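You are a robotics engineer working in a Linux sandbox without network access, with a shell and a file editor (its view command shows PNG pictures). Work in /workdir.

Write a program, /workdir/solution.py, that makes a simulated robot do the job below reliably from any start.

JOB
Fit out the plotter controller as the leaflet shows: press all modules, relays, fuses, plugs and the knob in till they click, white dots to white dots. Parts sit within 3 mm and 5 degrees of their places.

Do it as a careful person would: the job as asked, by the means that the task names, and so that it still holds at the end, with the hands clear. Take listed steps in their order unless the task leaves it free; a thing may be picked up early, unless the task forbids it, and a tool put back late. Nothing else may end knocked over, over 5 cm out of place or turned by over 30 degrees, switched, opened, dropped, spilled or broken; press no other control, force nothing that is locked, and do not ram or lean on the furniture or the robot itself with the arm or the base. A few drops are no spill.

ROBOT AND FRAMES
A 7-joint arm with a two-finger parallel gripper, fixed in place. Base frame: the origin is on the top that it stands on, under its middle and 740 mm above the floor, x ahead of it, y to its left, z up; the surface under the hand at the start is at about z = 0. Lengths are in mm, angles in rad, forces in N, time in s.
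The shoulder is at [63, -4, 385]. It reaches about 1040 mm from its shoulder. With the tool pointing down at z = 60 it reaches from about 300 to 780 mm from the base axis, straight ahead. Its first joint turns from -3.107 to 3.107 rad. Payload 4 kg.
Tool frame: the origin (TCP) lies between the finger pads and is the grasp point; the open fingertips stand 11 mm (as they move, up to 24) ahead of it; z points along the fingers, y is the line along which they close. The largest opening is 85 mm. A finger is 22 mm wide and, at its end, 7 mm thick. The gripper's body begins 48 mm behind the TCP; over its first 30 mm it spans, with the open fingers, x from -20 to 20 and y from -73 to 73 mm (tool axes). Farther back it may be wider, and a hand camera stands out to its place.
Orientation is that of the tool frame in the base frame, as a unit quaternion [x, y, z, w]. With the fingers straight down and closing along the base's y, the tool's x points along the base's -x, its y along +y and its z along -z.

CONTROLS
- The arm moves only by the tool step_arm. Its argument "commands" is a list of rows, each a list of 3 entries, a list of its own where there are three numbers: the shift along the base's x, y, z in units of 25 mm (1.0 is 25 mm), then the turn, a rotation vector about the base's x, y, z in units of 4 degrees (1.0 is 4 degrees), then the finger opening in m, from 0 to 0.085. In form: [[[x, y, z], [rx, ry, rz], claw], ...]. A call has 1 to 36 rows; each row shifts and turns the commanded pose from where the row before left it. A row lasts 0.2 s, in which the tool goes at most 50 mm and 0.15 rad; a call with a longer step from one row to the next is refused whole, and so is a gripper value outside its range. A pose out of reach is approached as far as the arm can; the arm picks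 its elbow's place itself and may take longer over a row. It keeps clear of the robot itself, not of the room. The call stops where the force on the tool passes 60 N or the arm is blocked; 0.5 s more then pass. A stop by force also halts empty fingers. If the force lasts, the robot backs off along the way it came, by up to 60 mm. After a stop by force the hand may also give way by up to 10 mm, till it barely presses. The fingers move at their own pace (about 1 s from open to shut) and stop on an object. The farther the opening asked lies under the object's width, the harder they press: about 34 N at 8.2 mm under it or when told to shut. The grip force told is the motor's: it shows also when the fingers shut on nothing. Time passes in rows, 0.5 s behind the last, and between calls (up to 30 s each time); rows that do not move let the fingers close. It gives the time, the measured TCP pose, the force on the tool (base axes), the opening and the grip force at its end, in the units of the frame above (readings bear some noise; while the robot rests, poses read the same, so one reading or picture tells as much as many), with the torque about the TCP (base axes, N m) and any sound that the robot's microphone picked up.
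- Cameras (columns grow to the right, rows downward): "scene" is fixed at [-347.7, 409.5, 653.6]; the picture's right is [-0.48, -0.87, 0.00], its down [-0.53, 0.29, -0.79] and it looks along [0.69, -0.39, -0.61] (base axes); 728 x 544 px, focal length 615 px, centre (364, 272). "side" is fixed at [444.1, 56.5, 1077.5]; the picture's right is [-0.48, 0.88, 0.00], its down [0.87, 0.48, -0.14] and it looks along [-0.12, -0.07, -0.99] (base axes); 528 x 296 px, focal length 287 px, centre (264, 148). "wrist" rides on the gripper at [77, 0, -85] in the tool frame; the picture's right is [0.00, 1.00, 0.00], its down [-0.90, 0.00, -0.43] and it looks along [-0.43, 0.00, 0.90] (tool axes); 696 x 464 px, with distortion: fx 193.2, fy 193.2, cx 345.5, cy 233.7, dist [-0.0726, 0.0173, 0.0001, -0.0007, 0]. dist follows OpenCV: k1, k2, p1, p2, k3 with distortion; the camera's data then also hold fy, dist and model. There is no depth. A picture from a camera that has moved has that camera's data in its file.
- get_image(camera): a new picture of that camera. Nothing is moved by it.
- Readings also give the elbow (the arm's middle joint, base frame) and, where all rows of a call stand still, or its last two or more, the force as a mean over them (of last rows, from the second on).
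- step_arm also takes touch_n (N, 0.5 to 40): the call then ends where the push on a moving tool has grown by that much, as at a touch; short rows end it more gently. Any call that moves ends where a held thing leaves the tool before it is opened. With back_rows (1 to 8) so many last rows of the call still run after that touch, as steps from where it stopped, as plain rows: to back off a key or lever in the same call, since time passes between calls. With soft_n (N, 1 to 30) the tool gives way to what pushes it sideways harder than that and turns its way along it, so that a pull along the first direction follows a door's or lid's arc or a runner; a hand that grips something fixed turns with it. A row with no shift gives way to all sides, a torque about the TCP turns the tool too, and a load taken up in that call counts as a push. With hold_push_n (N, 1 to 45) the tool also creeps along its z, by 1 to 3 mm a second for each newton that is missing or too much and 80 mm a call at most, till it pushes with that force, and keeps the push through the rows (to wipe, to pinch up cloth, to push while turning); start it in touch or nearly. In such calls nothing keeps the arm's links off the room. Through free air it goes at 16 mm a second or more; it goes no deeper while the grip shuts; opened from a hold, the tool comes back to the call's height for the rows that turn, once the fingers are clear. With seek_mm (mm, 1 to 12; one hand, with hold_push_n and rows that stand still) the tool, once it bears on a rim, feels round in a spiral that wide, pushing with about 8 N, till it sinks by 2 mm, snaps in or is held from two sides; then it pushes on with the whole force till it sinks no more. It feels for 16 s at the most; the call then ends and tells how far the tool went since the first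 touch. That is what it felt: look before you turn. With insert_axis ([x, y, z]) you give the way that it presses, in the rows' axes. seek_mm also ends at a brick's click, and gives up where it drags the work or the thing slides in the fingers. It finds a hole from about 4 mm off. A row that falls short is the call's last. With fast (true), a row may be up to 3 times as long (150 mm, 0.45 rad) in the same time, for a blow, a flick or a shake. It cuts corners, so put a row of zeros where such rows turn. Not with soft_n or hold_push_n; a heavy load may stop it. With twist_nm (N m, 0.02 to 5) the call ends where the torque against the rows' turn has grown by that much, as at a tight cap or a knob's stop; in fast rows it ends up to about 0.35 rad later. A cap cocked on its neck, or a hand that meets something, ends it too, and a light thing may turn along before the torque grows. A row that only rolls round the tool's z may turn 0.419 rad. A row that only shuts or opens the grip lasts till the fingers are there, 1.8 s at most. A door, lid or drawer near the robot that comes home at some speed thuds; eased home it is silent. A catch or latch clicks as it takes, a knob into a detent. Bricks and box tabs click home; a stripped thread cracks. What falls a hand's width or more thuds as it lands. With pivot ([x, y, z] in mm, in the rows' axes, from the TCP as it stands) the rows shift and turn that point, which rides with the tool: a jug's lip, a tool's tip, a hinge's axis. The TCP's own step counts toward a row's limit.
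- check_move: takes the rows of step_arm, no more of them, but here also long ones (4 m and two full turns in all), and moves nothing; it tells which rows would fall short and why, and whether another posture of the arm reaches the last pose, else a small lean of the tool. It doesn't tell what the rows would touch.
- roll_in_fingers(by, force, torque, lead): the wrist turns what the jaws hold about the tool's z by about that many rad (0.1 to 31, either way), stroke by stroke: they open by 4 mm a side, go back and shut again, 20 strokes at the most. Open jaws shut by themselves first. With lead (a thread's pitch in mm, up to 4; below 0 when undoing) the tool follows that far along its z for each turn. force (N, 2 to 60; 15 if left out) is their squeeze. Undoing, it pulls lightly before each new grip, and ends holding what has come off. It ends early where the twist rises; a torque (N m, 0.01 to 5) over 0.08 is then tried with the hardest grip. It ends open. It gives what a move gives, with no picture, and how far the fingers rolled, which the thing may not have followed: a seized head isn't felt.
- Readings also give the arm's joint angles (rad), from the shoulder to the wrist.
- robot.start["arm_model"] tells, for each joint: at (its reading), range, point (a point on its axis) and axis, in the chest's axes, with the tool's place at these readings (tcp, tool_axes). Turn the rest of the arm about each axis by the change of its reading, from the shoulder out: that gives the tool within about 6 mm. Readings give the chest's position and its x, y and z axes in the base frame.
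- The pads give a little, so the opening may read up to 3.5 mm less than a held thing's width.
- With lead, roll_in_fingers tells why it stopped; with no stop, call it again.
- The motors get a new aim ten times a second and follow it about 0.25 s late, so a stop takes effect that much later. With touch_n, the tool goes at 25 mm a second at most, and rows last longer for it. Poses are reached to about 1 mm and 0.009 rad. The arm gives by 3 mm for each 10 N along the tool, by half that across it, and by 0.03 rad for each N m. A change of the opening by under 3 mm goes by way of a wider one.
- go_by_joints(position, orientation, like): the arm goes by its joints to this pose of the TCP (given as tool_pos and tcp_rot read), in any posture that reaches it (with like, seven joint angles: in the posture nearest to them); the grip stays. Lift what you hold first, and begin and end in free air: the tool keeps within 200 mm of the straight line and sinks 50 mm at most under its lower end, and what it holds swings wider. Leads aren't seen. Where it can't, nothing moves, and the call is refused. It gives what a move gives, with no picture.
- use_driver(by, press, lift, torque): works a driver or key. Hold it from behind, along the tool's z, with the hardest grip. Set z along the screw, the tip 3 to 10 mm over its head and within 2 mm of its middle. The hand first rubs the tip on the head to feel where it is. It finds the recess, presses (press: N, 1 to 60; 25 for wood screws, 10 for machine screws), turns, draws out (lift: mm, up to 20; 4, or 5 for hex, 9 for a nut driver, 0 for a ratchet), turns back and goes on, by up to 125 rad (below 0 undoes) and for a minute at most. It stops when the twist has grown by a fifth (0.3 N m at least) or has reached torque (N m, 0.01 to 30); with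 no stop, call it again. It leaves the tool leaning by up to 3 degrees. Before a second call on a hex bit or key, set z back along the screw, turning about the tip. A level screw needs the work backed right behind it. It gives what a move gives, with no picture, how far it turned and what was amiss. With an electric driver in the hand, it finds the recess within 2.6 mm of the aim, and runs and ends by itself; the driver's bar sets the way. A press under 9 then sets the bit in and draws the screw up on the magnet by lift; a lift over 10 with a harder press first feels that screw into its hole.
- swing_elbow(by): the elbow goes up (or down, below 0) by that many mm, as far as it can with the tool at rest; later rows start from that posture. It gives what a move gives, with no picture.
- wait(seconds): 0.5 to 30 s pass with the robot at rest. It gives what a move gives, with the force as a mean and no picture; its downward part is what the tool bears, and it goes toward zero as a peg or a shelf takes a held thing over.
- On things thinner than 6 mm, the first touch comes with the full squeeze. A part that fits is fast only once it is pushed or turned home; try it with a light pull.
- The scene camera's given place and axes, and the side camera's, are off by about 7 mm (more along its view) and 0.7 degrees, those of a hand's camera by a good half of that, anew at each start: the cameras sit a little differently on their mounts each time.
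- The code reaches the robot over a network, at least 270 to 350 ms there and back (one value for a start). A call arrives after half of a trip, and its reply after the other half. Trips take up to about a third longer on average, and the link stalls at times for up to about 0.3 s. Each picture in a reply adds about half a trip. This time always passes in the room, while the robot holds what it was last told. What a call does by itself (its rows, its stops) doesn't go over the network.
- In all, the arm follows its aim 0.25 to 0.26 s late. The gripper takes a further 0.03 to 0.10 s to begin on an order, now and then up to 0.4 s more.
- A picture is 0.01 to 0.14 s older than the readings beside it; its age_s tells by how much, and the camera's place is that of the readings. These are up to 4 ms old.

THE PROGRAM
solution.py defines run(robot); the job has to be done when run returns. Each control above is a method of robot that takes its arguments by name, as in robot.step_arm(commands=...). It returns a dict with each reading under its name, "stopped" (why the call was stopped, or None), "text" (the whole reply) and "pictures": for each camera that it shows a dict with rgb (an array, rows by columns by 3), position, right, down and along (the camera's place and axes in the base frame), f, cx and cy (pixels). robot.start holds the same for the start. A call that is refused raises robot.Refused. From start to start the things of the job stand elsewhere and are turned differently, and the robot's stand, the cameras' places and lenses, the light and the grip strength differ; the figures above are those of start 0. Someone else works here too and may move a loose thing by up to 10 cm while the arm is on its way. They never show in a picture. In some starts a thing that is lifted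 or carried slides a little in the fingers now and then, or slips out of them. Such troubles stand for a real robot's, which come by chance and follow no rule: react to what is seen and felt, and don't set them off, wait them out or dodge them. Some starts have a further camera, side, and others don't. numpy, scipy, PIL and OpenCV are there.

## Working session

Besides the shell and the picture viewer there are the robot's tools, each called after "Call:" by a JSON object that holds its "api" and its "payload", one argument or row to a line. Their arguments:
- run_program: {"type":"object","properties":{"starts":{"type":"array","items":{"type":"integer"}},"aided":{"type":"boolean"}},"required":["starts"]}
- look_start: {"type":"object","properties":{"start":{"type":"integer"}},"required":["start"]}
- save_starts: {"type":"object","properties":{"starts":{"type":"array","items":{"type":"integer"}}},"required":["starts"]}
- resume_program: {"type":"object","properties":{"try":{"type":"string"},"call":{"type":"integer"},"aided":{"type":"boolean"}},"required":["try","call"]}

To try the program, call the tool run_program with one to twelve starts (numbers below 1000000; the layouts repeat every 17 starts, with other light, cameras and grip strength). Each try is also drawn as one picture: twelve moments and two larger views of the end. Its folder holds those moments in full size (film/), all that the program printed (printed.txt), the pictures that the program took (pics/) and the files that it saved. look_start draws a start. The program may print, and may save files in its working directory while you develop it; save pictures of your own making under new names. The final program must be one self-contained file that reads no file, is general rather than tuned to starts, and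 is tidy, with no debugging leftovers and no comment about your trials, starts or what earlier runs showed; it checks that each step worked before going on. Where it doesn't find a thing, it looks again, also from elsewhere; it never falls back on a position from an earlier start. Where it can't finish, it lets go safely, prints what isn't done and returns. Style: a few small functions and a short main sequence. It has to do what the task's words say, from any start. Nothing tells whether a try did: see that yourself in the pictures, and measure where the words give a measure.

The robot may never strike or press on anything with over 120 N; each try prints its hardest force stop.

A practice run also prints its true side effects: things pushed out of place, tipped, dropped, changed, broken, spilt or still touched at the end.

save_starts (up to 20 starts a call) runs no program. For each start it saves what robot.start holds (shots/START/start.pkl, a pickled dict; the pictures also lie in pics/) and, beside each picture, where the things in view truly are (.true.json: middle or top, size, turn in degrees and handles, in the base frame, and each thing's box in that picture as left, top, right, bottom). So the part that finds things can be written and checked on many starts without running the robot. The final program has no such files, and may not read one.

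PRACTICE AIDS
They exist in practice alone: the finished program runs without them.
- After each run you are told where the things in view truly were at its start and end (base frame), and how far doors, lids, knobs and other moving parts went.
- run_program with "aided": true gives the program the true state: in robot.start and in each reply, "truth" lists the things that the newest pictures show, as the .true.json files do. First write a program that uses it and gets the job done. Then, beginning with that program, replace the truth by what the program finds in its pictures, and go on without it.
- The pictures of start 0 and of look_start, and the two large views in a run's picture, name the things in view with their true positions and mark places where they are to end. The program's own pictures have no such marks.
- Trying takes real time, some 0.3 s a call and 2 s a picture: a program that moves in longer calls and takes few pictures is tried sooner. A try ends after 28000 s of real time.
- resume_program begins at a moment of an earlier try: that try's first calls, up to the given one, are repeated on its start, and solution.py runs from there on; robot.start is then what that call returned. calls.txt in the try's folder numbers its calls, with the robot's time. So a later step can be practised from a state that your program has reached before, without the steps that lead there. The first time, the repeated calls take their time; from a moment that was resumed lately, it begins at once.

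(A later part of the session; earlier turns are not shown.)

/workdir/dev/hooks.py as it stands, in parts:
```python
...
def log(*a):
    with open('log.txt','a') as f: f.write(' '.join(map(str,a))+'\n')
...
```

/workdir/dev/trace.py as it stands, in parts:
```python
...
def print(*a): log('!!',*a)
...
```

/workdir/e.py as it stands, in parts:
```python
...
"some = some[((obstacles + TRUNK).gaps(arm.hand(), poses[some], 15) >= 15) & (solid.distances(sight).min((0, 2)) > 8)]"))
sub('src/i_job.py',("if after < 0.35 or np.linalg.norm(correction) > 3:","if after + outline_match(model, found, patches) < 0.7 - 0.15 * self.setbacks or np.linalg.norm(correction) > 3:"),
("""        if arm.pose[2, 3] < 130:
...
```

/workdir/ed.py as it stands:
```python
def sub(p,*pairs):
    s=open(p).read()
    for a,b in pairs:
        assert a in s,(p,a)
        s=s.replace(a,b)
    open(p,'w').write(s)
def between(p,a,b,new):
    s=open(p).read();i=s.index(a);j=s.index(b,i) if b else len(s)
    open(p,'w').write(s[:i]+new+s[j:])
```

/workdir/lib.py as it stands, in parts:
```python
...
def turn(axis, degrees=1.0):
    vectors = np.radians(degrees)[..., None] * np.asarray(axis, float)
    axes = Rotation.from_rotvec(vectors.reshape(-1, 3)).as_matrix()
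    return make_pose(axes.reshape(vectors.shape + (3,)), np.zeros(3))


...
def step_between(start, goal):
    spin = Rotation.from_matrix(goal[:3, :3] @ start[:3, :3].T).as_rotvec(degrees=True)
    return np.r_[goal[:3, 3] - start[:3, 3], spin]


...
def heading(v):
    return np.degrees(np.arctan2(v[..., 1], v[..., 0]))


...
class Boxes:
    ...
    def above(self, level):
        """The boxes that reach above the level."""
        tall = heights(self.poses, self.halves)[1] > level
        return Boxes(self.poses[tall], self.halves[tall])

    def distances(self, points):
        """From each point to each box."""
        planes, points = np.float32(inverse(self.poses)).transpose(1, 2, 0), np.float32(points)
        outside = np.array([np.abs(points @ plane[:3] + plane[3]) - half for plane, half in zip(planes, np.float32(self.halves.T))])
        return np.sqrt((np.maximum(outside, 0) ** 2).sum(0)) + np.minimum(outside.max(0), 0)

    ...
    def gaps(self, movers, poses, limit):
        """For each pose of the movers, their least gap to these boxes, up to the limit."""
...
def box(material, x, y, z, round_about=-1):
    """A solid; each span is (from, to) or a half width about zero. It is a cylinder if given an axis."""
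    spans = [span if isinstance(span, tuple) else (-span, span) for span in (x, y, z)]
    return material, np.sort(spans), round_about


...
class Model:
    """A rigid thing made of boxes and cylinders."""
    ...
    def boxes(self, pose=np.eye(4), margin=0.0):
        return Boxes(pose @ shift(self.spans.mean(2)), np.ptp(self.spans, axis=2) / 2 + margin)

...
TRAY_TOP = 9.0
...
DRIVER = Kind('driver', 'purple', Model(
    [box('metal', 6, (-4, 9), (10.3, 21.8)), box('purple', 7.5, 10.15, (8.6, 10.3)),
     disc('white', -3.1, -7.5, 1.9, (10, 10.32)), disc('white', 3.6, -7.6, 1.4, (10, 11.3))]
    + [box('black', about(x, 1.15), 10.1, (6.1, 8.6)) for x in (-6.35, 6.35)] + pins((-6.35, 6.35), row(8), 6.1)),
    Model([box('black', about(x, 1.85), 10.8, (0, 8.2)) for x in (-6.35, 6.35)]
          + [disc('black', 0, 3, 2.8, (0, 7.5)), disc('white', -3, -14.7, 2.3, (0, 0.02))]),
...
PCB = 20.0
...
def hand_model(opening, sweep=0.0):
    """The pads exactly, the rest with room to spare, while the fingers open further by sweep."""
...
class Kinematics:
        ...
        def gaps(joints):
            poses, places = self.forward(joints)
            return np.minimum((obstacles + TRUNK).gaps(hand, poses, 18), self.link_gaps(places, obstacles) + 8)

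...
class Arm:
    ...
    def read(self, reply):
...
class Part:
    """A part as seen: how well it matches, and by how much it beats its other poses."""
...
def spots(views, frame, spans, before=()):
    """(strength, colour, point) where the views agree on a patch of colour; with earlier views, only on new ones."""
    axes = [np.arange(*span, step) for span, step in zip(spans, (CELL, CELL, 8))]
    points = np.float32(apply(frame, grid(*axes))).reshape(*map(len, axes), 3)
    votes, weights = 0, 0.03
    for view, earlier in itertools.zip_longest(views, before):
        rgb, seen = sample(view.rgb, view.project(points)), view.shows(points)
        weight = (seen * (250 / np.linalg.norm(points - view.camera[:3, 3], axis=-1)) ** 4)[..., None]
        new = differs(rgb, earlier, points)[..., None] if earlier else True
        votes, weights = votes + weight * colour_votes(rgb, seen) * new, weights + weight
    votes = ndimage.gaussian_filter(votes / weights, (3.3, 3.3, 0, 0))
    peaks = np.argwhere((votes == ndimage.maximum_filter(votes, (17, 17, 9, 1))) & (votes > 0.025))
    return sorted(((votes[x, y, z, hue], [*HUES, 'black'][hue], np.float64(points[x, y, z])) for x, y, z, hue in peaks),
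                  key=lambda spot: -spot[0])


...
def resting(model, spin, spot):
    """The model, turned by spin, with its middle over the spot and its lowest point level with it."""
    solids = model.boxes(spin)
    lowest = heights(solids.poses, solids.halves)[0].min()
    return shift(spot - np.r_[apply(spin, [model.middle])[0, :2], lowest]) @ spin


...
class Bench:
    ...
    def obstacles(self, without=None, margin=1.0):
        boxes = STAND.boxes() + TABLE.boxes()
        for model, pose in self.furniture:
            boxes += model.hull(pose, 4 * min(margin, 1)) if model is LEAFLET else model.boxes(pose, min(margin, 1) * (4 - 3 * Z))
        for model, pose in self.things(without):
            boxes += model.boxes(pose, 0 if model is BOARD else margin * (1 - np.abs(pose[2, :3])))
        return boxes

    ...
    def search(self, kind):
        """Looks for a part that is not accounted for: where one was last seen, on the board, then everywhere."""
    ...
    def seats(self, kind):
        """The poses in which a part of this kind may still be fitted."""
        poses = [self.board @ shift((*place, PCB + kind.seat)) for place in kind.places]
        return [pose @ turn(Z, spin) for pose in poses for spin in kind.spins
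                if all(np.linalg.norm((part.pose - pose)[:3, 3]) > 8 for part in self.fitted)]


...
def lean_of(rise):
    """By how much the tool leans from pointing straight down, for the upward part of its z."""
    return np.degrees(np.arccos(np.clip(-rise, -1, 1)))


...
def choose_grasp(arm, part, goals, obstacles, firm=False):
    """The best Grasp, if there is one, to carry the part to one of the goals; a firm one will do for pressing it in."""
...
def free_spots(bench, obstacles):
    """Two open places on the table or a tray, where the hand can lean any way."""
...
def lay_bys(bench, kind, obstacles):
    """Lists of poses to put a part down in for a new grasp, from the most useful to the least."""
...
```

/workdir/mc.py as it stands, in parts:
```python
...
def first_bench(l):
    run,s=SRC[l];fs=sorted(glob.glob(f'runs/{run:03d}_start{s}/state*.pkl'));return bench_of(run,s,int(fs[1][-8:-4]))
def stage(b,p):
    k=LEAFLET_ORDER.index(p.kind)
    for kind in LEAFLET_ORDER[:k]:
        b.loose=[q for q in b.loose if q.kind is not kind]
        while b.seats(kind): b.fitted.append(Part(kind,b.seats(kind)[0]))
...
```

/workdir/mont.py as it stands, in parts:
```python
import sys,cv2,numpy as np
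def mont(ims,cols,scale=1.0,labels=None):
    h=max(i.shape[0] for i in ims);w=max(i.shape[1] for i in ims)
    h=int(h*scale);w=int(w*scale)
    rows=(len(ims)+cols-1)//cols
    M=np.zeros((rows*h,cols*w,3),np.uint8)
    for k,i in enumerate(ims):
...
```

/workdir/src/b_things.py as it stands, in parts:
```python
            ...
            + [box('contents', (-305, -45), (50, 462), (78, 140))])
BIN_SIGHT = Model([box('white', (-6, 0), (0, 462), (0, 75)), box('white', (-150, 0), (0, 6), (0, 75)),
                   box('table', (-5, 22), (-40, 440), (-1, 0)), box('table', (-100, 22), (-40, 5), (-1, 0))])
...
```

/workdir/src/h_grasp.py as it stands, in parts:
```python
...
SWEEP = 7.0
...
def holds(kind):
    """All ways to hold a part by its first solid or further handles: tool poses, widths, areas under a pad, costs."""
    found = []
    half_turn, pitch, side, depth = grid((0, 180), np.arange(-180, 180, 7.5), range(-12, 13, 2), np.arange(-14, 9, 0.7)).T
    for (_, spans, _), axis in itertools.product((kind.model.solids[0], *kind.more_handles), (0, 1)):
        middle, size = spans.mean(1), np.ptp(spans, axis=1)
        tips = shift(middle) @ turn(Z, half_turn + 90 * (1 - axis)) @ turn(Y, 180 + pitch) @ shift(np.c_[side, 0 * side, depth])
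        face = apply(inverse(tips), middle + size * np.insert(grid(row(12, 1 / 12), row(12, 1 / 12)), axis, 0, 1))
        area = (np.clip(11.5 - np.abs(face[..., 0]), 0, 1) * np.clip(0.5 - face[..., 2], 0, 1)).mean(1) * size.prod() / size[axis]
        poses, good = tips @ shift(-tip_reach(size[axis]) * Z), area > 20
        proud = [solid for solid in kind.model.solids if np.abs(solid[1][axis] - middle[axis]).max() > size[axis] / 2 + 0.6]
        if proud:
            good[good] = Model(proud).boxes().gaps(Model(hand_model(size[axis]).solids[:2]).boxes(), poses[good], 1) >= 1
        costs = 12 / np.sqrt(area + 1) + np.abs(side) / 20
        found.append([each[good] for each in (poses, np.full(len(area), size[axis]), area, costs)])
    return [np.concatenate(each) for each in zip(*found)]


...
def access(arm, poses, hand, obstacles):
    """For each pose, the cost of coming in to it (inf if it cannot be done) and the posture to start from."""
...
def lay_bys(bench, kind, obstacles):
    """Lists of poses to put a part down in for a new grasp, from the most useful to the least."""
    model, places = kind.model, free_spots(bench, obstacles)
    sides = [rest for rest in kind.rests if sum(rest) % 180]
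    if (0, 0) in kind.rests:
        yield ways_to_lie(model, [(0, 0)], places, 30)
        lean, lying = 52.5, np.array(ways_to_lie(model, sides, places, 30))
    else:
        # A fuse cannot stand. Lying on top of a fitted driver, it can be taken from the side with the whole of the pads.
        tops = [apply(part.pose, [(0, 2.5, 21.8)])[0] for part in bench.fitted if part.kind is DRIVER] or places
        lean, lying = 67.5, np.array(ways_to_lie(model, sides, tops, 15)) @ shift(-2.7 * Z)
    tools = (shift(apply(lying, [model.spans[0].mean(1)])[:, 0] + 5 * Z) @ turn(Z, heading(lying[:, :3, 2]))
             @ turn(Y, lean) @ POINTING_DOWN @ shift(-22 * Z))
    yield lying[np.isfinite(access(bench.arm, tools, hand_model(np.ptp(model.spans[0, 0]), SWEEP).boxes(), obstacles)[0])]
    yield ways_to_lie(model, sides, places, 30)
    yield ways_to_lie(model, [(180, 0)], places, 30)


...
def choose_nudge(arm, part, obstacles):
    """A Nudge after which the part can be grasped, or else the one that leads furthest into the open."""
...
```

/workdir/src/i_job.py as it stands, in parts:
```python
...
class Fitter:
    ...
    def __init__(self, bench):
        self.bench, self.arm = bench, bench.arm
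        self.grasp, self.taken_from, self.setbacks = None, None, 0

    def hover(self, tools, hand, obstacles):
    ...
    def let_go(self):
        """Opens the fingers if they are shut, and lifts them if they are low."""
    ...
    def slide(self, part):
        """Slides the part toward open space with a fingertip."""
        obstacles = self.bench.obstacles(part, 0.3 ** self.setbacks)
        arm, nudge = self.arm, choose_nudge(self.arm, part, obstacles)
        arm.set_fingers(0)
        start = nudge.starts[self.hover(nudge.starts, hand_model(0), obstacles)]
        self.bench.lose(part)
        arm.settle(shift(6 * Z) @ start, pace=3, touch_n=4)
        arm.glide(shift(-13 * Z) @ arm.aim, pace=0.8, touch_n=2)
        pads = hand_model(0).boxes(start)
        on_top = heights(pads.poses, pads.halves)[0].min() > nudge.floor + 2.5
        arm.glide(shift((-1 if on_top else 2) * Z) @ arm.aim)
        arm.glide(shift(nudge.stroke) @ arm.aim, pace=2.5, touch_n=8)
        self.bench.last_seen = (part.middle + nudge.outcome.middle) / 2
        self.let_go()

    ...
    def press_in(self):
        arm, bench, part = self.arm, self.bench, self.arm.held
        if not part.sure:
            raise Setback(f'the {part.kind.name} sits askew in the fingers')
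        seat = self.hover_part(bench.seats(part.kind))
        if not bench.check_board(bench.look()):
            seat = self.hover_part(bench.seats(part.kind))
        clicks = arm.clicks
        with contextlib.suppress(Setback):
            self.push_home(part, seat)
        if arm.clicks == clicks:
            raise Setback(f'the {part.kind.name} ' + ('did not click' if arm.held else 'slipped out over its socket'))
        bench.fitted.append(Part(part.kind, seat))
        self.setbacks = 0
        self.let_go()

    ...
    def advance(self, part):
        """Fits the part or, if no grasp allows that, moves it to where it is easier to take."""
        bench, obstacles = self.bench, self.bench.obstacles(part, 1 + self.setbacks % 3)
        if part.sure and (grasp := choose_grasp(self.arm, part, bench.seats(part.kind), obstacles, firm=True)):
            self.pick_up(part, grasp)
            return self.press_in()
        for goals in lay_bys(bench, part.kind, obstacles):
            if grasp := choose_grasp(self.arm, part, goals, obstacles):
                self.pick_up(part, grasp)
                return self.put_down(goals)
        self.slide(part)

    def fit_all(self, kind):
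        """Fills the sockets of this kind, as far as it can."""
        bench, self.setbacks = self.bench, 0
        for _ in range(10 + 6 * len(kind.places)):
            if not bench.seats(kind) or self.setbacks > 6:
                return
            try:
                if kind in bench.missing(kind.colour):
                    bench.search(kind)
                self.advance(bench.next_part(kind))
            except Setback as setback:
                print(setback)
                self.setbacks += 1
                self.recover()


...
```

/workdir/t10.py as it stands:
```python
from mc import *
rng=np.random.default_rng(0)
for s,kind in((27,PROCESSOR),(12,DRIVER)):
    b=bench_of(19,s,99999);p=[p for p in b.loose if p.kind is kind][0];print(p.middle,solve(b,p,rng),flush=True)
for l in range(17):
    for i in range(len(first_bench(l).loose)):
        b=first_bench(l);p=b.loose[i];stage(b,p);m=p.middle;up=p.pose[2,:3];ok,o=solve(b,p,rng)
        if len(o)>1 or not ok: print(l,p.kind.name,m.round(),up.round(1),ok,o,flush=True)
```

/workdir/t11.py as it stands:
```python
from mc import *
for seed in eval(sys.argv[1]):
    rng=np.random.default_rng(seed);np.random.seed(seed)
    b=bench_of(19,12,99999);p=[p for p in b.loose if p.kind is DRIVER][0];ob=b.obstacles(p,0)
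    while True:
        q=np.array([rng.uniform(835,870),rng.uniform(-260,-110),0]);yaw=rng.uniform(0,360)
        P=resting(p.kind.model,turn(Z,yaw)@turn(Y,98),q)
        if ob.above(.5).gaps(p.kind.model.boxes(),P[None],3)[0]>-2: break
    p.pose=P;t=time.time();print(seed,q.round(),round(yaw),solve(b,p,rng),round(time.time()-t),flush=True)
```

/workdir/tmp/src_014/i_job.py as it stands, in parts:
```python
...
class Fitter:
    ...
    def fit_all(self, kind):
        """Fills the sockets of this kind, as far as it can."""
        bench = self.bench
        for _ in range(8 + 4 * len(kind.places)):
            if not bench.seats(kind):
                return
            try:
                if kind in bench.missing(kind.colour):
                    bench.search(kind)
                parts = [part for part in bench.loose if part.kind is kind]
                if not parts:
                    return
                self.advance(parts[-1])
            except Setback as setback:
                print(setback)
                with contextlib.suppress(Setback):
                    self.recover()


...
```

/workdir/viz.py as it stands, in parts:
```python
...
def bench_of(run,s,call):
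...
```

```bash
cd /workdir; export OMP_NUM_THREADS=1 OPENBLAS_NUM_THREADS=1; rm -rf tmp/src_020; cp -r src tmp/src_020; cat > p.py <<'EOF'
from ed import *
sub('src/h_grasp.py',('''    """All ways to hold a part by its first solid or further handles: tool poses, widths, areas under a pad, costs."""
    found = []
''','''    """All ways to hold a part, by its first solid, further handles or its ends: tool poses, widths, pad areas, costs."""
    found, body = [], kind.model.solids[0]
    handles = [(spans, axis) for _, spans, _ in (body, *kind.more_handles) for axis in (0, 1)]
    handles += [(np.r_[body[1][:2], [(0, kind.model.high[2])]], 2)] * ((0, 0) in kind.rests)
'''),
("    for (_, spans, _), axis in itertools.product((kind.model.solids[0], *kind.more_handles), (0, 1)):\n        middle, size = spans.mean(1), np.ptp(spans, axis=1)\n",
 "    for spans, axis in handles:\n        middle, size, across = spans.mean(1), np.ptp(spans, axis=1), turn((Z, 0 * Y, X)[axis], 90)\n"),
("turn(Z, half_turn + 90 * (1 - axis))","across @ turn(Z, half_turn)"),("+ np.abs(side) / 20\n","+ np.abs(side) / 20 + (axis == 2)\n"))
between('src/b_things.py',"BIN = ","BIN_SIGHT","""BIN = Model([box('white', (-305, -x), (y, 462), (z, 78)) for x, y, z in ((0, 22, 30), (9, 9, 30), (22, 0, 30), (8, 22, 0))]
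            + [box('contents', (-305, -45), (50, 462), (78, 140))])
""")
sub('src/i_job.py',("0.3 ** self.setbacks","next(self.margins)"),("        self.grasp, self.taken_from, self.setbacks = None, None, 0\n","        self.grasp, self.taken_from = None, None\n        self.start_afresh()\n\n    def start_afresh(self):\n        self.setbacks, self.margins = 0, itertools.cycle((1, 0.3, 0.1))\n"),
("        self.setbacks = 0\n        self.let_go()","        self.start_afresh()\n        self.let_go()"),("        bench, self.setbacks = self.bench, 0\n","        bench = self.bench\n        self.start_afresh()\n"))
EOF
python3 p.py; sh mk.sh; (timeout 500 python3 t11.py 'range(0,24)' > tmp/o0 & timeout 500 python3 t10.py > tmp/o1; wait); cat tmp/o0 tmp/o1
```

```text
0 [ 857. -220.    0.] 15 (True, ['NOWAY', 'NOWAY', (-26, 146), 'move']) 17
1 [ 853. -117.    0.] 52 (True, ['move']) 0
2 [ 844. -215.    0.] 293 (True, ['move']) 1
3 [ 838. -224.    0.] 288 (True, ['move']) 0
4 [ 838. -169.    0.] 136 (True, [(0, 157), 'move']) 4
5 [ 863. -139.    0.] 186 (True, ['move']) 1
6 [ 854. -209.    0.] 133 (True, ['NOWAY', (-14, 156), 'move']) 10
7 [ 857. -125.    0.] 279 (True, [(-24, -28), 'move']) 4
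8 [ 846. -112.    0.] 115 (True, ['move']) 0
9 [ 865. -122.    0.] 10 (True, [(-28, -2), 'move']) 6
10 [ 840. -183.    0.] 49 (True, ['move']) 0
11 [ 839. -185.    0.] 217 (True, [(0, 157), 'move']) 4
12 [ 844. -118.    0.] 68 (True, ['move']) 0
13 [ 865. -132.    0.] 292 (True, ['NOWAY', (22, 125), 'move']) 14
14 [ 864. -206.    0.] 253 (False, ['NOWAY', 'NOWAY', 'NOWAY']) 17
15 [ 859. -138.    0.] 124 (True, ['NOWAY', (24, 42), 'move']) 13
16 [ 855. -195.    0.] 34 (True, ['NOWAY', (-26, 149), 'move']) 13
17 [ 848. -228.    0.] 139 (True, [(0, 157), 'move']) 3
18 [ 849. -152.    0.] 101 (True, ['move']) 0
19 [ 850. -121.    0.] 99 (True, ['move']) 0
20 [ 845. -191.    0.] 44 (True, [(0, 157), 'move']) 3
21 [ 862. -169.    0.] 256 (False, ['NOWAY', 'NOWAY', 'NOWAY']) 18
22 [ 848. -230.    0.] 32 (True, [(0, 157), 'move']) 4
23 [ 859. -164.    0.] 46 (False, ['NOWAY', 'NOWAY', 'NOWAY']) 19
[119.45 187.91  18.15] (True, ['move'])
[ 860.42 -120.18    7.46] (True, [(-24, -28), 'move'])
2 red fuse [381. 264.   7.] [-0.   0.9 -0.4] True [(65, 17), 'move']
2 yellow fuse [355.  76.  11.] [-0.  1.  0.] True [(-47, -47), 'move']
3 red fuse [ 114. -170.   11.] [-0.  1.  0.] True [(-37, -102), 'move']
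4 red fuse [ 129. -397.    2.] [-0.  1.  0.] True [(28, -40), 'move']
5 yellow fuse [186. -94.   2.] [0. 1. 0.] True [(107, 107), 'move']
9 yellow fuse [184. 285.   2.] [0. 1. 0.] True [(-42, 116), 'move']
9 red fuse [358. 154.  11.] [-0.  1.  0.] True [(18, -101), 'move']
12 red fuse [ 321. -236.    2.] [0. 1. 0.] True [(26, 149), 'move']
13 driver [546. 758.  11.] [ 0. -0.  1.] True [(-22, 47), 'move']
14 red fuse [532. 115.   2.] [-0.  1. -0.] True [(-30, -5), 'move']
16 yellow fuse [ 491. -306.    2.] [-0.  1.  0.] True [(-109, 0), 'move']
```

```bash
cd /workdir; grep -v '^    #' runs/020_start13/log.txt | grep -v 'grasp .*None' | awk '/^== driver \[54/{f=1} f{print} /^== yellow/{exit}' | grep -v -E '^>> |marks|held' | cut -c1-150 | head -60;  grep -v '^    #' runs/020_start28/log.txt | grep -v 'grasp .*None' | awk '/^== driver/{f=1} f{print} /^== yellow/{exit}' | grep -E '^==|^!!|^\+\+|^>> (surv|board|drag)' | cut -c1-150 | head -50
```

```text
== driver [546.9 758.8  10.9] yaw 134.4 up [ 0. -0.  1.] m 0.48 lead 9.2
  grasp False 1 ('12.0', array([-0.  , -0.38, -0.92]), array([-0.  ,  2.23, 15.4 ])) 0.1
  drag [ 4. 13. 31.] [-94.43 -54.52   0.  ] lean 51.0 5.7
  rec 3 driver [529.1 739.3  10.9] yaw 145.9 up [-0.  0.  1.] m 0.53 lead 8.2 3.3 TRUE purple driver module [529.0, 739.0, 11.0] 145.0 0
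  rec 4 driver [528.9 739.1  10.9] yaw 145.5 up [-0.  0.  1.] m 0.60 lead 9.3 5.0 TRUE purple driver module [529.0, 739.0, 11.0] 145.0 0
== driver [153.7 669.2  10.9] yaw -136.2 up [-0.  0.  1.] m 0.60 lead 9.2
  grasp True 2 ('12.0', array([ 0.,  0., -1.]), array([ 0.  ,  2.5 , 11.85])) 0.0
  confirm [-0.07  0.08]
++ fitted driver
== driver [528.9 739.1  10.9] yaw 145.5 up [-0.  0.  1.] m 0.60 lead 9.3
  grasp False 1 ('12.0', array([-0.  , -0.38, -0.92]), array([-0.  ,  2.23, 15.4 ])) 0.1
  drag [ 5. 13. 30.] [-77.07 -35.94   0.  ] lean 41.0 5.8
  rec 3 driver [509.9 708.    4.5] yaw -69.8 up [-0.08  0.9  -0.44] m 0.25 lead 2.0 3.7 TRUE purple driver module [501.0, 705.0, 10.0] 102.0 96
  rec 3 driver [527.  686.4  21.7] yaw -92.0 up [ 0.12  0.99 -0.09] m 0.29 lead 0.7 3.4 TRUE purple driver module [501.0, 705.0, 10.0] 102.0 96
!! no driver was found
  rec 3 driver [501.9 705.5  10.1] yaw 102.3 up [ 0.   -0.99 -0.1 ] m 0.66 lead 7.1 4.0 TRUE purple driver module [501.0, 705.0, 10.0] 102.0 96
== driver [501.9 705.5  10.1] yaw 102.3 up [ 0.   -0.99 -0.1 ] m 0.66 lead 7.1
  grasp False 1 ('15.0', array([ 0.  ,  0.92, -0.38]), array([0.  , 2.35, 3.35])) 0.1
  drag [ 7. 11. 27.] [-51.84  -4.54   0.  ] lean 51.0 4.6
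  rec 3 driver [475.1 703.4  10.9] yaw 78.0 up [ 0.  0. -1.] m 0.73 lead 5.2 3.7 TRUE purple driver module [475.0, 703.0, 11.0] 78.0 180
== driver [475.1 703.4  10.9] yaw 78.0 up [ 0.  0. -1.] m 0.73 lead 5.2
  grasp False 1 ('20.3', array([0.26, 0.  , 0.97]), array([2.11, 0.  , 8.81])) 0.2
  drag [30. 15. 10.] [-36.11  -6.37   0.  ] lean 41.0 1.8
  rec 3 driver [440.6 697.9  10.9] yaw -95.6 up [-0.  0. -1.] m 0.75 lead 0.2 3.4 TRUE purple driver module [441.0, 698.0, 11.0] 84.0 180
  rec 4 driver [440.6 697.9  10.9] yaw -95.7 up [-0.  0. -1.] m 0.76 lead 1.7 4.2 TRUE purple driver module [441.0, 698.0, 11.0] 84.0 180
  rec 5 driver [440.6 697.9  10.9] yaw -95.8 up [-0.  0. -1.] m 0.77 lead 1.7 7.0 TRUE purple driver module [441.0, 698.0, 11.0] 84.0 180
== driver [440.6 697.9  10.9] yaw -95.8 up [-0.  0. -1.] m 0.77 lead 1.7
  grasp False 1 ('15.0', array([0., 0., 1.]), array([-0.  , -2.  , 12.85])) 0.0
  drag [10. 33.  6.] [  -0.   -156.67    0.  ] lean 22.0 2.4
  rec 3 driver [448.6 548.7  10.9] yaw 95.4 up [-0.  0. -1.] m 0.53 lead 4.5 3.6 TRUE purple driver module [449.0, 548.0, 11.0] 94.0 180
  rec 4 driver [448.5 548.5  10.9] yaw 95.5 up [ 0.  0. -1.] m 0.51 lead 3.1 4.0 TRUE purple driver module [449.0, 548.0, 11.0] 94.0 180
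  rec 5 driver [448.5 548.3  10.9] yaw 95.2 up [ 0.  0. -1.] m 0.47 lead 3.2 5.1 TRUE purple driver module [449.0, 548.0, 11.0] 94.0 180
== driver [448.5 548.3  10.9] yaw 95.2 up [ 0.  0. -1.] m 0.47 lead 3.2
  grasp False 48 ('15.0', array([0.  , 0.38, 0.92]), array([-0.  , -0.78, 12.  ])) 0.5
  confirm [ 0.36 -0.02]
  rec 3 driver [ 51.1 481.1  10.1] yaw 90.1 up [ 0.   -0.99 -0.1 ] m 0.55 lead 3.4 3.1 TRUE purple driver module [51.0, 481.0, 10.0] 90.0 96
  rec 4 driver [ 51.  481.1  10.1] yaw 89.6 up [ 0.   -0.99 -0.1 ] m 0.62 lead 5.3 4.1 TRUE purple driver module [51.0, 481.0, 10.0] 90.0 96
== driver [ 51.  481.1  10.1] yaw 89.6 up [ 0.   -0.99 -0.1 ] m 0.62 lead 5.3
  grasp False 24 ('12.0', array([ 0.  ,  0.92, -0.38]), array([-0.  ,  2.21, 22.66])) 2.3
  confirm [0.78 0.  ]
      SLID [ 0.6  0.7 -1. ] 0
      SLID [ 1.5  0.4 -0.6] 0
      SLID [ 0.9  0.3 -1.2] 1
== driver [ 80.2 480.8  10.9] yaw 90.0 up [0. 0. 1.] m 1.00 lead 9.0
  grasp True 1 ('12.0', array([-0., -0., -1.]), array([-0.  ,  2.5 , 11.85])) 0.0
!! the driver is no longer where it was
  rec 3 driver [ 80.7 481.1  10.9] yaw 89.6 up [0. 0. 1.] m 0.42 lead 7.5 2.9 TRUE purple driver module [80.0, 481.0, 11.0] 89.0 0
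  rec 4 driver [ 80.7 481.3  10.9] yaw 90.9 up [0. 0. 1.] m 0.57 lead 9.9 4.0 TRUE purple driver module [80.0, 481.0, 11.0] 89.0 0
== driver [ 80.7 481.3  10.9] yaw 90.9 up [0. 0. 1.] m 0.57 lead 9.9
  grasp True 1 ('12.0', array([-0., -0., -1.]), array([-0.  ,  2.5 , 11.85])) 0.0
  confirm [0.05 0.01]
++ fitted driver
== yellow fuse [248.4 246.5  13.2] yaw 77.3 up [ 0.04  0.99 -0.13] m 0.66 lead 7.6
== driver [475.6 354.3  10.9] yaw 158.5 up [-0.  0. -1.] m 0.65 lead 3.2
== driver [213.7 410.6  16.5] yaw 120.0 up [ 0.99  0.   -0.14] m 1.00 lead 9.0
== driver [ 76.  482.7  10.9] yaw 0.0 up [0. 0. 1.] m 1.00 lead 9.0
!! the driver slipped out of the fingers
== driver [297.6 462.4  19.9] yaw 129.3 up [-0. -0.  1.] m 0.71 lead 12.1
++ fitted driver
== driver [402.8 517.1  19.9] yaw 75.9 up [ 0. -0.  1.] m 0.74 lead 12.9
!! the driver slipped out of the fingers
== driver [236.7 494.3  19.9] yaw -107.9 up [0. 0. 1.] m 0.81 lead 14.3
++ fitted driver
== driver [ 87.3 478.4  10.9] yaw -0.2 up [0. 0. 1.] m 0.74 lead 11.6
++ fitted driver
== driver [379.1 395.2  19.3] yaw 144.7 up [-0.02  0.75 -0.66] m 0.63 lead 4.0
== driver [215.  410.7  17.7] yaw 120.0 up [ 0.    0.88 -0.47] m 1.00 lead 9.0
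== driver [214.7 410.   17.7] yaw 120.0 up [ 0.    0.88 -0.47] m 1.00 lead 9.0
== driver [215.5 410.4  17.7] yaw 120.0 up [ 0.    0.88 -0.47] m 1.00 lead 9.0
== driver [215.4 410.4  17.7] yaw 120.0 up [ 0.    0.88 -0.47] m 1.00 lead 9.0
== driver [214.7 411.3  17.7] yaw 120.0 up [ 0.    0.88 -0.47] m 1.00 lead 9.0
== driver [215.9 410.9  17.7] yaw 120.0 up [ 0.    0.88 -0.47] m 1.00 lead 9.0
== driver [213.6 410.5  17.7] yaw 120.0 up [ 0.    0.88 -0.47] m 1.00 lead 9.0
== driver [214.  410.3  17.7] yaw 120.0 up [ 0.    0.88 -0.47] m 1.00 lead 9.0
== driver [216.7 409.7  17.7] yaw 120.0 up [ 0.    0.88 -0.47] m 1.00 lead 9.0
== driver [214.7 410.8  17.7] yaw 120.0 up [ 0.    0.88 -0.47] m 1.00 lead 9.0
== driver [214.8 411.5  17.7] yaw 120.0 up [ 0.    0.88 -0.47] m 1.00 lead 9.0
== driver [214.8 410.7  17.7] yaw 120.0 up [ 0.    0.88 -0.47] m 1.00 lead 9.0
== driver [215.6 409.4  17.7] yaw 120.0 up [ 0.    0.88 -0.47] m 1.00 lead 9.0
== driver [215.  410.5  17.7] yaw 120.0 up [ 0.    0.88 -0.47] m 1.00 lead 9.0
== driver [215.  410.8  17.7] yaw 120.0 up [ 0.    0.88 -0.47] m 1.00 lead 9.0
== driver [215.1 411.6  17.7] yaw 120.0 up [ 0.    0.88 -0.47] m 1.00 lead 9.0
== driver [214.4 409.8  17.7] yaw 120.0 up [ 0.    0.88 -0.47] m 1.00 lead 9.0
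== driver [214.6 409.6  17.7] yaw 120.0 up [ 0.    0.88 -0.47] m 1.00 lead 9.0
== driver [213.2 411.3  17.7] yaw 120.0 up [ 0.    0.88 -0.47] m 1.00 lead 9.0
== driver [215.7 410.4  17.7] yaw 120.0 up [ 0.    0.88 -0.47] m 1.00 lead 9.0
== driver [215.1 410.   17.7] yaw 120.0 up [ 0.    0.88 -0.47] m 1.00 lead 9.0
== driver [214.  410.5  17.7] yaw 120.0 up [ 0.    0.88 -0.47] m 1.00 lead 9.0
== driver [214.7 411.   17.7] yaw 120.0 up [ 0.    0.88 -0.47] m 1.00 lead 9.0
== driver [215.8 411.7  17.7] yaw 120.0 up [ 0.    0.88 -0.47] m 1.00 lead 9.0
!! the driver slipped out of the fingers
== driver [190.6 397.5  19.9] yaw 120.5 up [0. 0. 1.] m 0.77 lead 16.2
++ fitted driver
== yellow fuse [ 206.5 -236.8    2.4] yaw -177.0 up [0. 1. 0.] m 0.72 lead 8.8
```

```bash
cd /workdir; export OMP_NUM_THREADS=1 OPENBLAS_NUM_THREADS=1; grep -n -A22 '^== driver \[214.7 410.   17.7' runs/020_start28/log.txt | cut -c1-150 | grep -v step; cat > t12.py <<'EOF'
from viz import *
import re
L=open('runs/020_start28/log.txt').read();c=int(re.search(r'== driver \[214.7 410.   17.7.*?#(\d+)',L,re.S)[1])
b=bench_of(20,28,c);p=[p for p in b.loose if p.kind is DRIVER][0];ob=b.obstacles(p)
print(p.middle,free_spots(b,ob))
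up,ly,*_=lay_bys(b,DRIVER,ob)
for m in (1,2,3): print(m,choose_grasp(b.arm,p,up,b.obstacles(p,m)))
t=time.time()
for P in ly:
    g=choose_grasp(b.arm,Part(DRIVER,P),up,ob);print(P[:2,3].round(),P[2,:3].round(1),heading(P[:3,2]).round(),g and (lean_of((P@g.hold)[2,2]).round(),lean_of(g.hold[2,2]).round()),end=' | ')
print(time.time()-t)
EOF
python3 t12.py | sed 's/np.float64//g'
```

```text
709:== driver [214.7 410.   17.7] yaw 120.0 up [ 0.    0.88 -0.47] m 1.00 lead 9.0
710-  grasp True 1 None 0.0
711-  grasp False 24 None 1.8
712-  grasp False 52 ('15.0', array([-0.  , -0.87,  0.5 ]), array([-0.  , -4.85, 11.45])) 0.2
713->> pick driver
715-    #538 go_b t1266/1555 dq 0.02 q [ 1.23  0.79  0.01  1.93  0.04  0.39 -0.73]  -> [212.2, 407.7, 82.7] F [0.7, -0.6, -0.3] w 23.0 0.1
717-    #540 shot 104 pick driver
718-  confirm [0.14 0.14]
729-  held [ 1.91  0.   18.8 ]
730->> put
731-    #551 go_b t1284/1570 dq 0.03 q [ 1.24  0.8   0.01  1.93  0.03  0.39 -0.73]  -> [212.4, 409.6, 82.5] F [-0.4, -0.1, 0.2] w 15.1 25.0
[214.73 410.03  17.68] [array([ 448.92, -274.76,    0.  ]), array([214.71, 410.6 ,   9.  ])]
1 None
2 None
3 None
[ 449. -286.] [ 0.  -1.  -0.1] 90.0 ((51.0), (45.0)) | [ 454. -284.] [ 0.  -1.  -0.1] 120.0 ((51.0), (45.0)) | [ 460. -275.] [ 0.  -1.  -0.1] 180.0 ((51.0), (45.0)) | [ 449. -284.] [ 0.   0.9 -0.5] 90.0 None | [ 454. -283.] [ 0.   0.9 -0.5] 120.0 None | [ 459. -275.] [ 0.   0.9 -0.5] 180.0 ((66.0), (52.0)) | [ 449. -286.] [-1.   0.  -0.1] 90.0 ((60.0), (38.0)) | [ 454. -284.] [-1.   0.  -0.1] 120.0 ((60.0), (38.0)) | [ 460. -275.] [-1.   0.  -0.1] 180.0 ((60.0), (38.0)) | [ 460. -275.] [ 1.   0.  -0.1] 180.0 ((60.0), (38.0)) | [ 449. -286.] [ 1.   0.  -0.1] 90.0 ((60.0), (38.0)) | [ 454. -284.] [ 1.   0.  -0.1] 120.0 ((60.0), (38.0)) | [220. 401.] [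 0.  -1.  -0.1] 120.0 ((51.0), (45.0)) | [224. 405.] [ 0.  -1.  -0.1] 150.0 ((44.0), (52.0)) | [226. 411.] [ 0.  -1.  -0.1] 180.0 ((51.0), (45.0)) | [224. 416.] [ 0.  -1.  -0.1] -150.0 ((51.0), (45.0)) | [209. 420.] [ 0.  -1.  -0.1] -60.0 ((51.0), (45.0)) | [205. 416.] [ 0.  -1.  -0.1] -30.0 ((44.0), (52.0)) | [204. 411.] [ 0.  -1.  -0.1] -0.0 ((51.0), (45.0)) | [205. 405.] [ 0.  -1.  -0.1] 30.0 ((44.0), (52.0)) | [210. 419.] [ 0.   0.9 -0.5] -60.0 None | [206. 415.] [ 0.   0.9 -0.5] -30.0 ((66.0), (52.0)) | [205. 411.] [ 0.   0.9 -0.5] -0.0 None | [206. 406.] [ 0.   0.9 -0.5] 30.0 None | [220. 402.] [ 0.   0.9 -0.5] 120.0 ((50.0), (68.0)) | [223. 406.] [ 0.   0.9 -0.5] 150.0 ((66.0), (52.0)) | [224. 411.] [ 0.   0.9 -0.5] 180.0 ((66.0), (52.0)) | [223. 415.] [ 0.   0.9 -0.5] -150.0 ((50.0), (68.0)) | [204. 411.] [-1.   0.  -0.1] 0.0 ((53.0), (45.0)) | [205. 405.] [-1.   0.  -0.1] 30.0 ((53.0), (45.0)) | [220. 401.] [-1.   0.  -0.1] 120.0 ((60.0), (38.0)) | [224. 405.] [-1.   0.  -0.1] 150.0 ((60.0), (38.0)) | [226. 411.] [-1.   0.  -0.1] 180.0 ((68.0), (30.0)) | [224. 416.] [-1.   0.  -0.1] -150.0 ((53.0), (45.0)) | [209. 420.] [-1.   0.  -0.1] -60.0 ((53.0), (45.0)) | [205. 416.] [-1.   0.  -0.1] -30.0 ((60.0), (38.0)) | [226. 411.] [ 1.   0.  -0.1] 180.0 ((68.0), (30.0)) | [224. 416.] [ 1.   0.  -0.1] -150.0 ((53.0), (45.0)) | [209. 420.] [ 1.   0.  -0.1] -60.0 ((53.0), (45.0)) | [205. 416.] [ 1.   0.  -0.1] -30.0 ((60.0), (38.0)) | [204. 411.] [ 1.   0.  -0.1] -0.0 ((53.0), (45.0)) | [205. 405.] [ 1.   0.  -0.1] 30.0 ((53.0), (45.0)) | [220. 401.] [ 1.   0.  -0.1] 120.0 ((60.0), (38.0)) | [224. 405.] [ 1.   0.  -0.1] 150.0 ((68.0), (30.0)) | 41.18669056892395
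```

```bash
cd /workdir; export OMP_NUM_THREADS=1 OPENBLAS_NUM_THREADS=1; cat > p.py <<'EOF'
from ed import *
sub('src/h_grasp.py',("if sum(rest) % 180]","if 80 < abs(sum(rest)) < 100]"))
sub('src/i_job.py',("        for goals in lay_bys(bench, part.kind, obstacles):\n            if grasp","        for poses in lay_bys(bench, part.kind, obstacles):\n            goals = [pose for pose in poses if np.linalg.norm(step_between(part.pose, pose)) > 40]\n            if grasp"))
EOF
python3 p.py; sh mk.sh; cat > mc2.py <<'EOF'
"""dropped part in any rest at a random place: does the chain end in a fit?"""
from mc import *
def chain(b,p):
    out=[];mg=itertools.cycle((1,.3,.1))
    for i in range(8):
        ob=b.obstacles(p)
        if choose_grasp(b.arm,p,b.seats(p.kind),ob,True): return True,out
        for j,goals in enumerate(lay_bys(b,p.kind,ob)):
            goals=[pose for pose in goals if np.linalg.norm(step_between(p.pose, pose)) > 40]
            if g:=choose_grasp(b.arm,p,goals,ob):
                c,_=access(b.arm,np.array(goals)@g.hold,hand_model(g.width,SWEEP).boxes(),ob);p.pose=goals[c.argmin()]
                out.append(f'{j}:w{g.width:.0f}{p.pose[2,:3].round().astype(int)}');break
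        else:
            try: nd=choose_nudge(b.arm,p,b.obstacles(p,next(mg)));out.append('nudge');p.pose=nd.outcome.pose
            except NoWay:
                out.append('NOWAY')
                if out[-3:]==['NOWAY']*3: break
    return False,out
for seed in eval(sys.argv[1]):
    rng=np.random.default_rng(seed);np.random.seed(seed);b=first_bench(seed%17);p=b.loose[rng.integers(len(b.loose))];stage(b,p);ob=b.obstacles(p,0)
    rest=p.kind.rests[rng.integers(len(p.kind.rests))]
    for _ in range(200):
        q=(p.middle+rng.uniform()*(b.board[:3,3]-p.middle)+rng.normal(size=3)*30)*(1,1,0);z=rng.choice([0,TRAY_TOP,PCB])
        P=resting(p.kind.model,turn(Z,rng.uniform(0,360))@turn(X,rest[0])@turn(Y,rest[1]),q+z*Z)
        if ob.above(z+.5).gaps(p.kind.model.boxes(),P[None],3)[0]>0 and ob.distances(q+(z-1)*Z).min()<0: break
    p.pose=P;m=p.middle;t=time.time();ok,o=chain(b,p)
    print('ok ' if ok else 'BAD',seed,p.kind.name,rest,m.round(),*o,round(time.time()-t),flush=True)
EOF
(timeout 540 python3 mc2.py 'range(0,1200,2)' > tmp/o0 & timeout 540 python3 mc2.py 'range(1,1200,2)' > tmp/o1; wait); cat tmp/o0 tmp/o1 | wc -l; grep -h -c nudge tmp/o0 tmp/o1; grep -h BAD tmp/o0 tmp/o1; grep -h '(118' tmp/o0 tmp/o1 | head -20; grep -h -E 'w22' tmp/o0 tmp/o1 | head -20
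```

```text
226
9
6
BAD 102 yellow fuse (90, 0) [432.   2.  22.] nudge nudge nudge nudge nudge nudge nudge nudge 66
BAD 118 yellow fuse (90, 0) [520. -44.  22.] NOWAY nudge nudge nudge nudge nudge NOWAY NOWAY 51
BAD 101 red fuse (90, 0) [505. -25.  22.] NOWAY nudge nudge nudge nudge nudge NOWAY nudge 116
ok  70 driver (118, 0) [149. 485.   9.] 3:w15[ 0  0 -1] 1:w15[ 0 -1  0] 0:w15[0 0 1] 6
ok  78 driver (118, 0) [366. 229.   9.] 3:w15[ 0  0 -1] 1:w15[ 0 -1  0] 0:w15[0 0 1] 5
ok  90 driver (118, 0) [373.  25.   9.] 3:w15[ 0  0 -1] 1:w15[ 0 -1  0] 0:w12[0 0 1] 7
ok  130 driver (118, 0) [454. 308.   9.] 3:w15[ 0  0 -1] 1:w15[ 0 -1  0] 0:w15[0 0 1] 7
ok  222 driver (118, 0) [ 576. -274.   18.] nudge 3:w15[ 0  0 -1] 1:w15[ 0 -1  0] 0:w15[0 0 1] 11
ok  238 driver (118, 0) [304. 233.  18.] 3:w15[ 0  0 -1] 1:w15[ 0 -1  0] 0:w15[0 0 1] 7
ok  19 driver (118, 0) [272. 486.  29.] 1:w22[1 0 0] 0:w13[0 0 1] 2
ok  129 driver (118, 0) [200. 106.   9.] 3:w15[ 0  0 -1] 1:w15[ 0 -1  0] 0:w12[0 0 1] 6
ok  165 driver (118, 0) [ 562. -360.    9.] 3:w15[ 0  0 -1] 1:w15[ 0 -1  0] 0:w15[0 0 1] 5
ok  16 driver (0, 98) [626. 169.  16.] 1:w22[-1  0  0] 0:w13[0 0 1] 1
ok  178 driver (0, -98) [230. 320.  27.] 1:w22[1 0 0] 0:w13[0 0 1] 1
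ok  202 motor plug (-90, 0) [ 167. -206.   15.] 1:w22[ 0 -1  0] 0:w20[0 0 1] 2
ok  19 driver (118, 0) [272. 486.  29.] 1:w22[1 0 0] 0:w13[0 0 1] 2
ok  47 motor plug (0, -90) [447. 372.  10.] 1:w22[1 0 0] 0:w12[0 0 1] 1
ok  71 motor plug (90, 0) [ 323. -207.    6.] 1:w22[0 1 0] 0:w20[0 0 1] 2
ok  131 driver (0, 98) [ 840. -227.    7.] 1:w22[-1  0  0] 0:w13[0 0 1] 1
ok  135 driver (0, 98) [613. 158.  16.] 1:w22[-1  0  0] 0:w13[0 0 1] 1
ok  181 driver (0, -98) [428. 323.   7.] 1:w22[1 0 0] 0:w13[0 0 1] 1
ok  185 power plug (90, 0) [ 387. -187.    6.] 1:w22[0 1 0] 0:w15[0 0 1] 2
```

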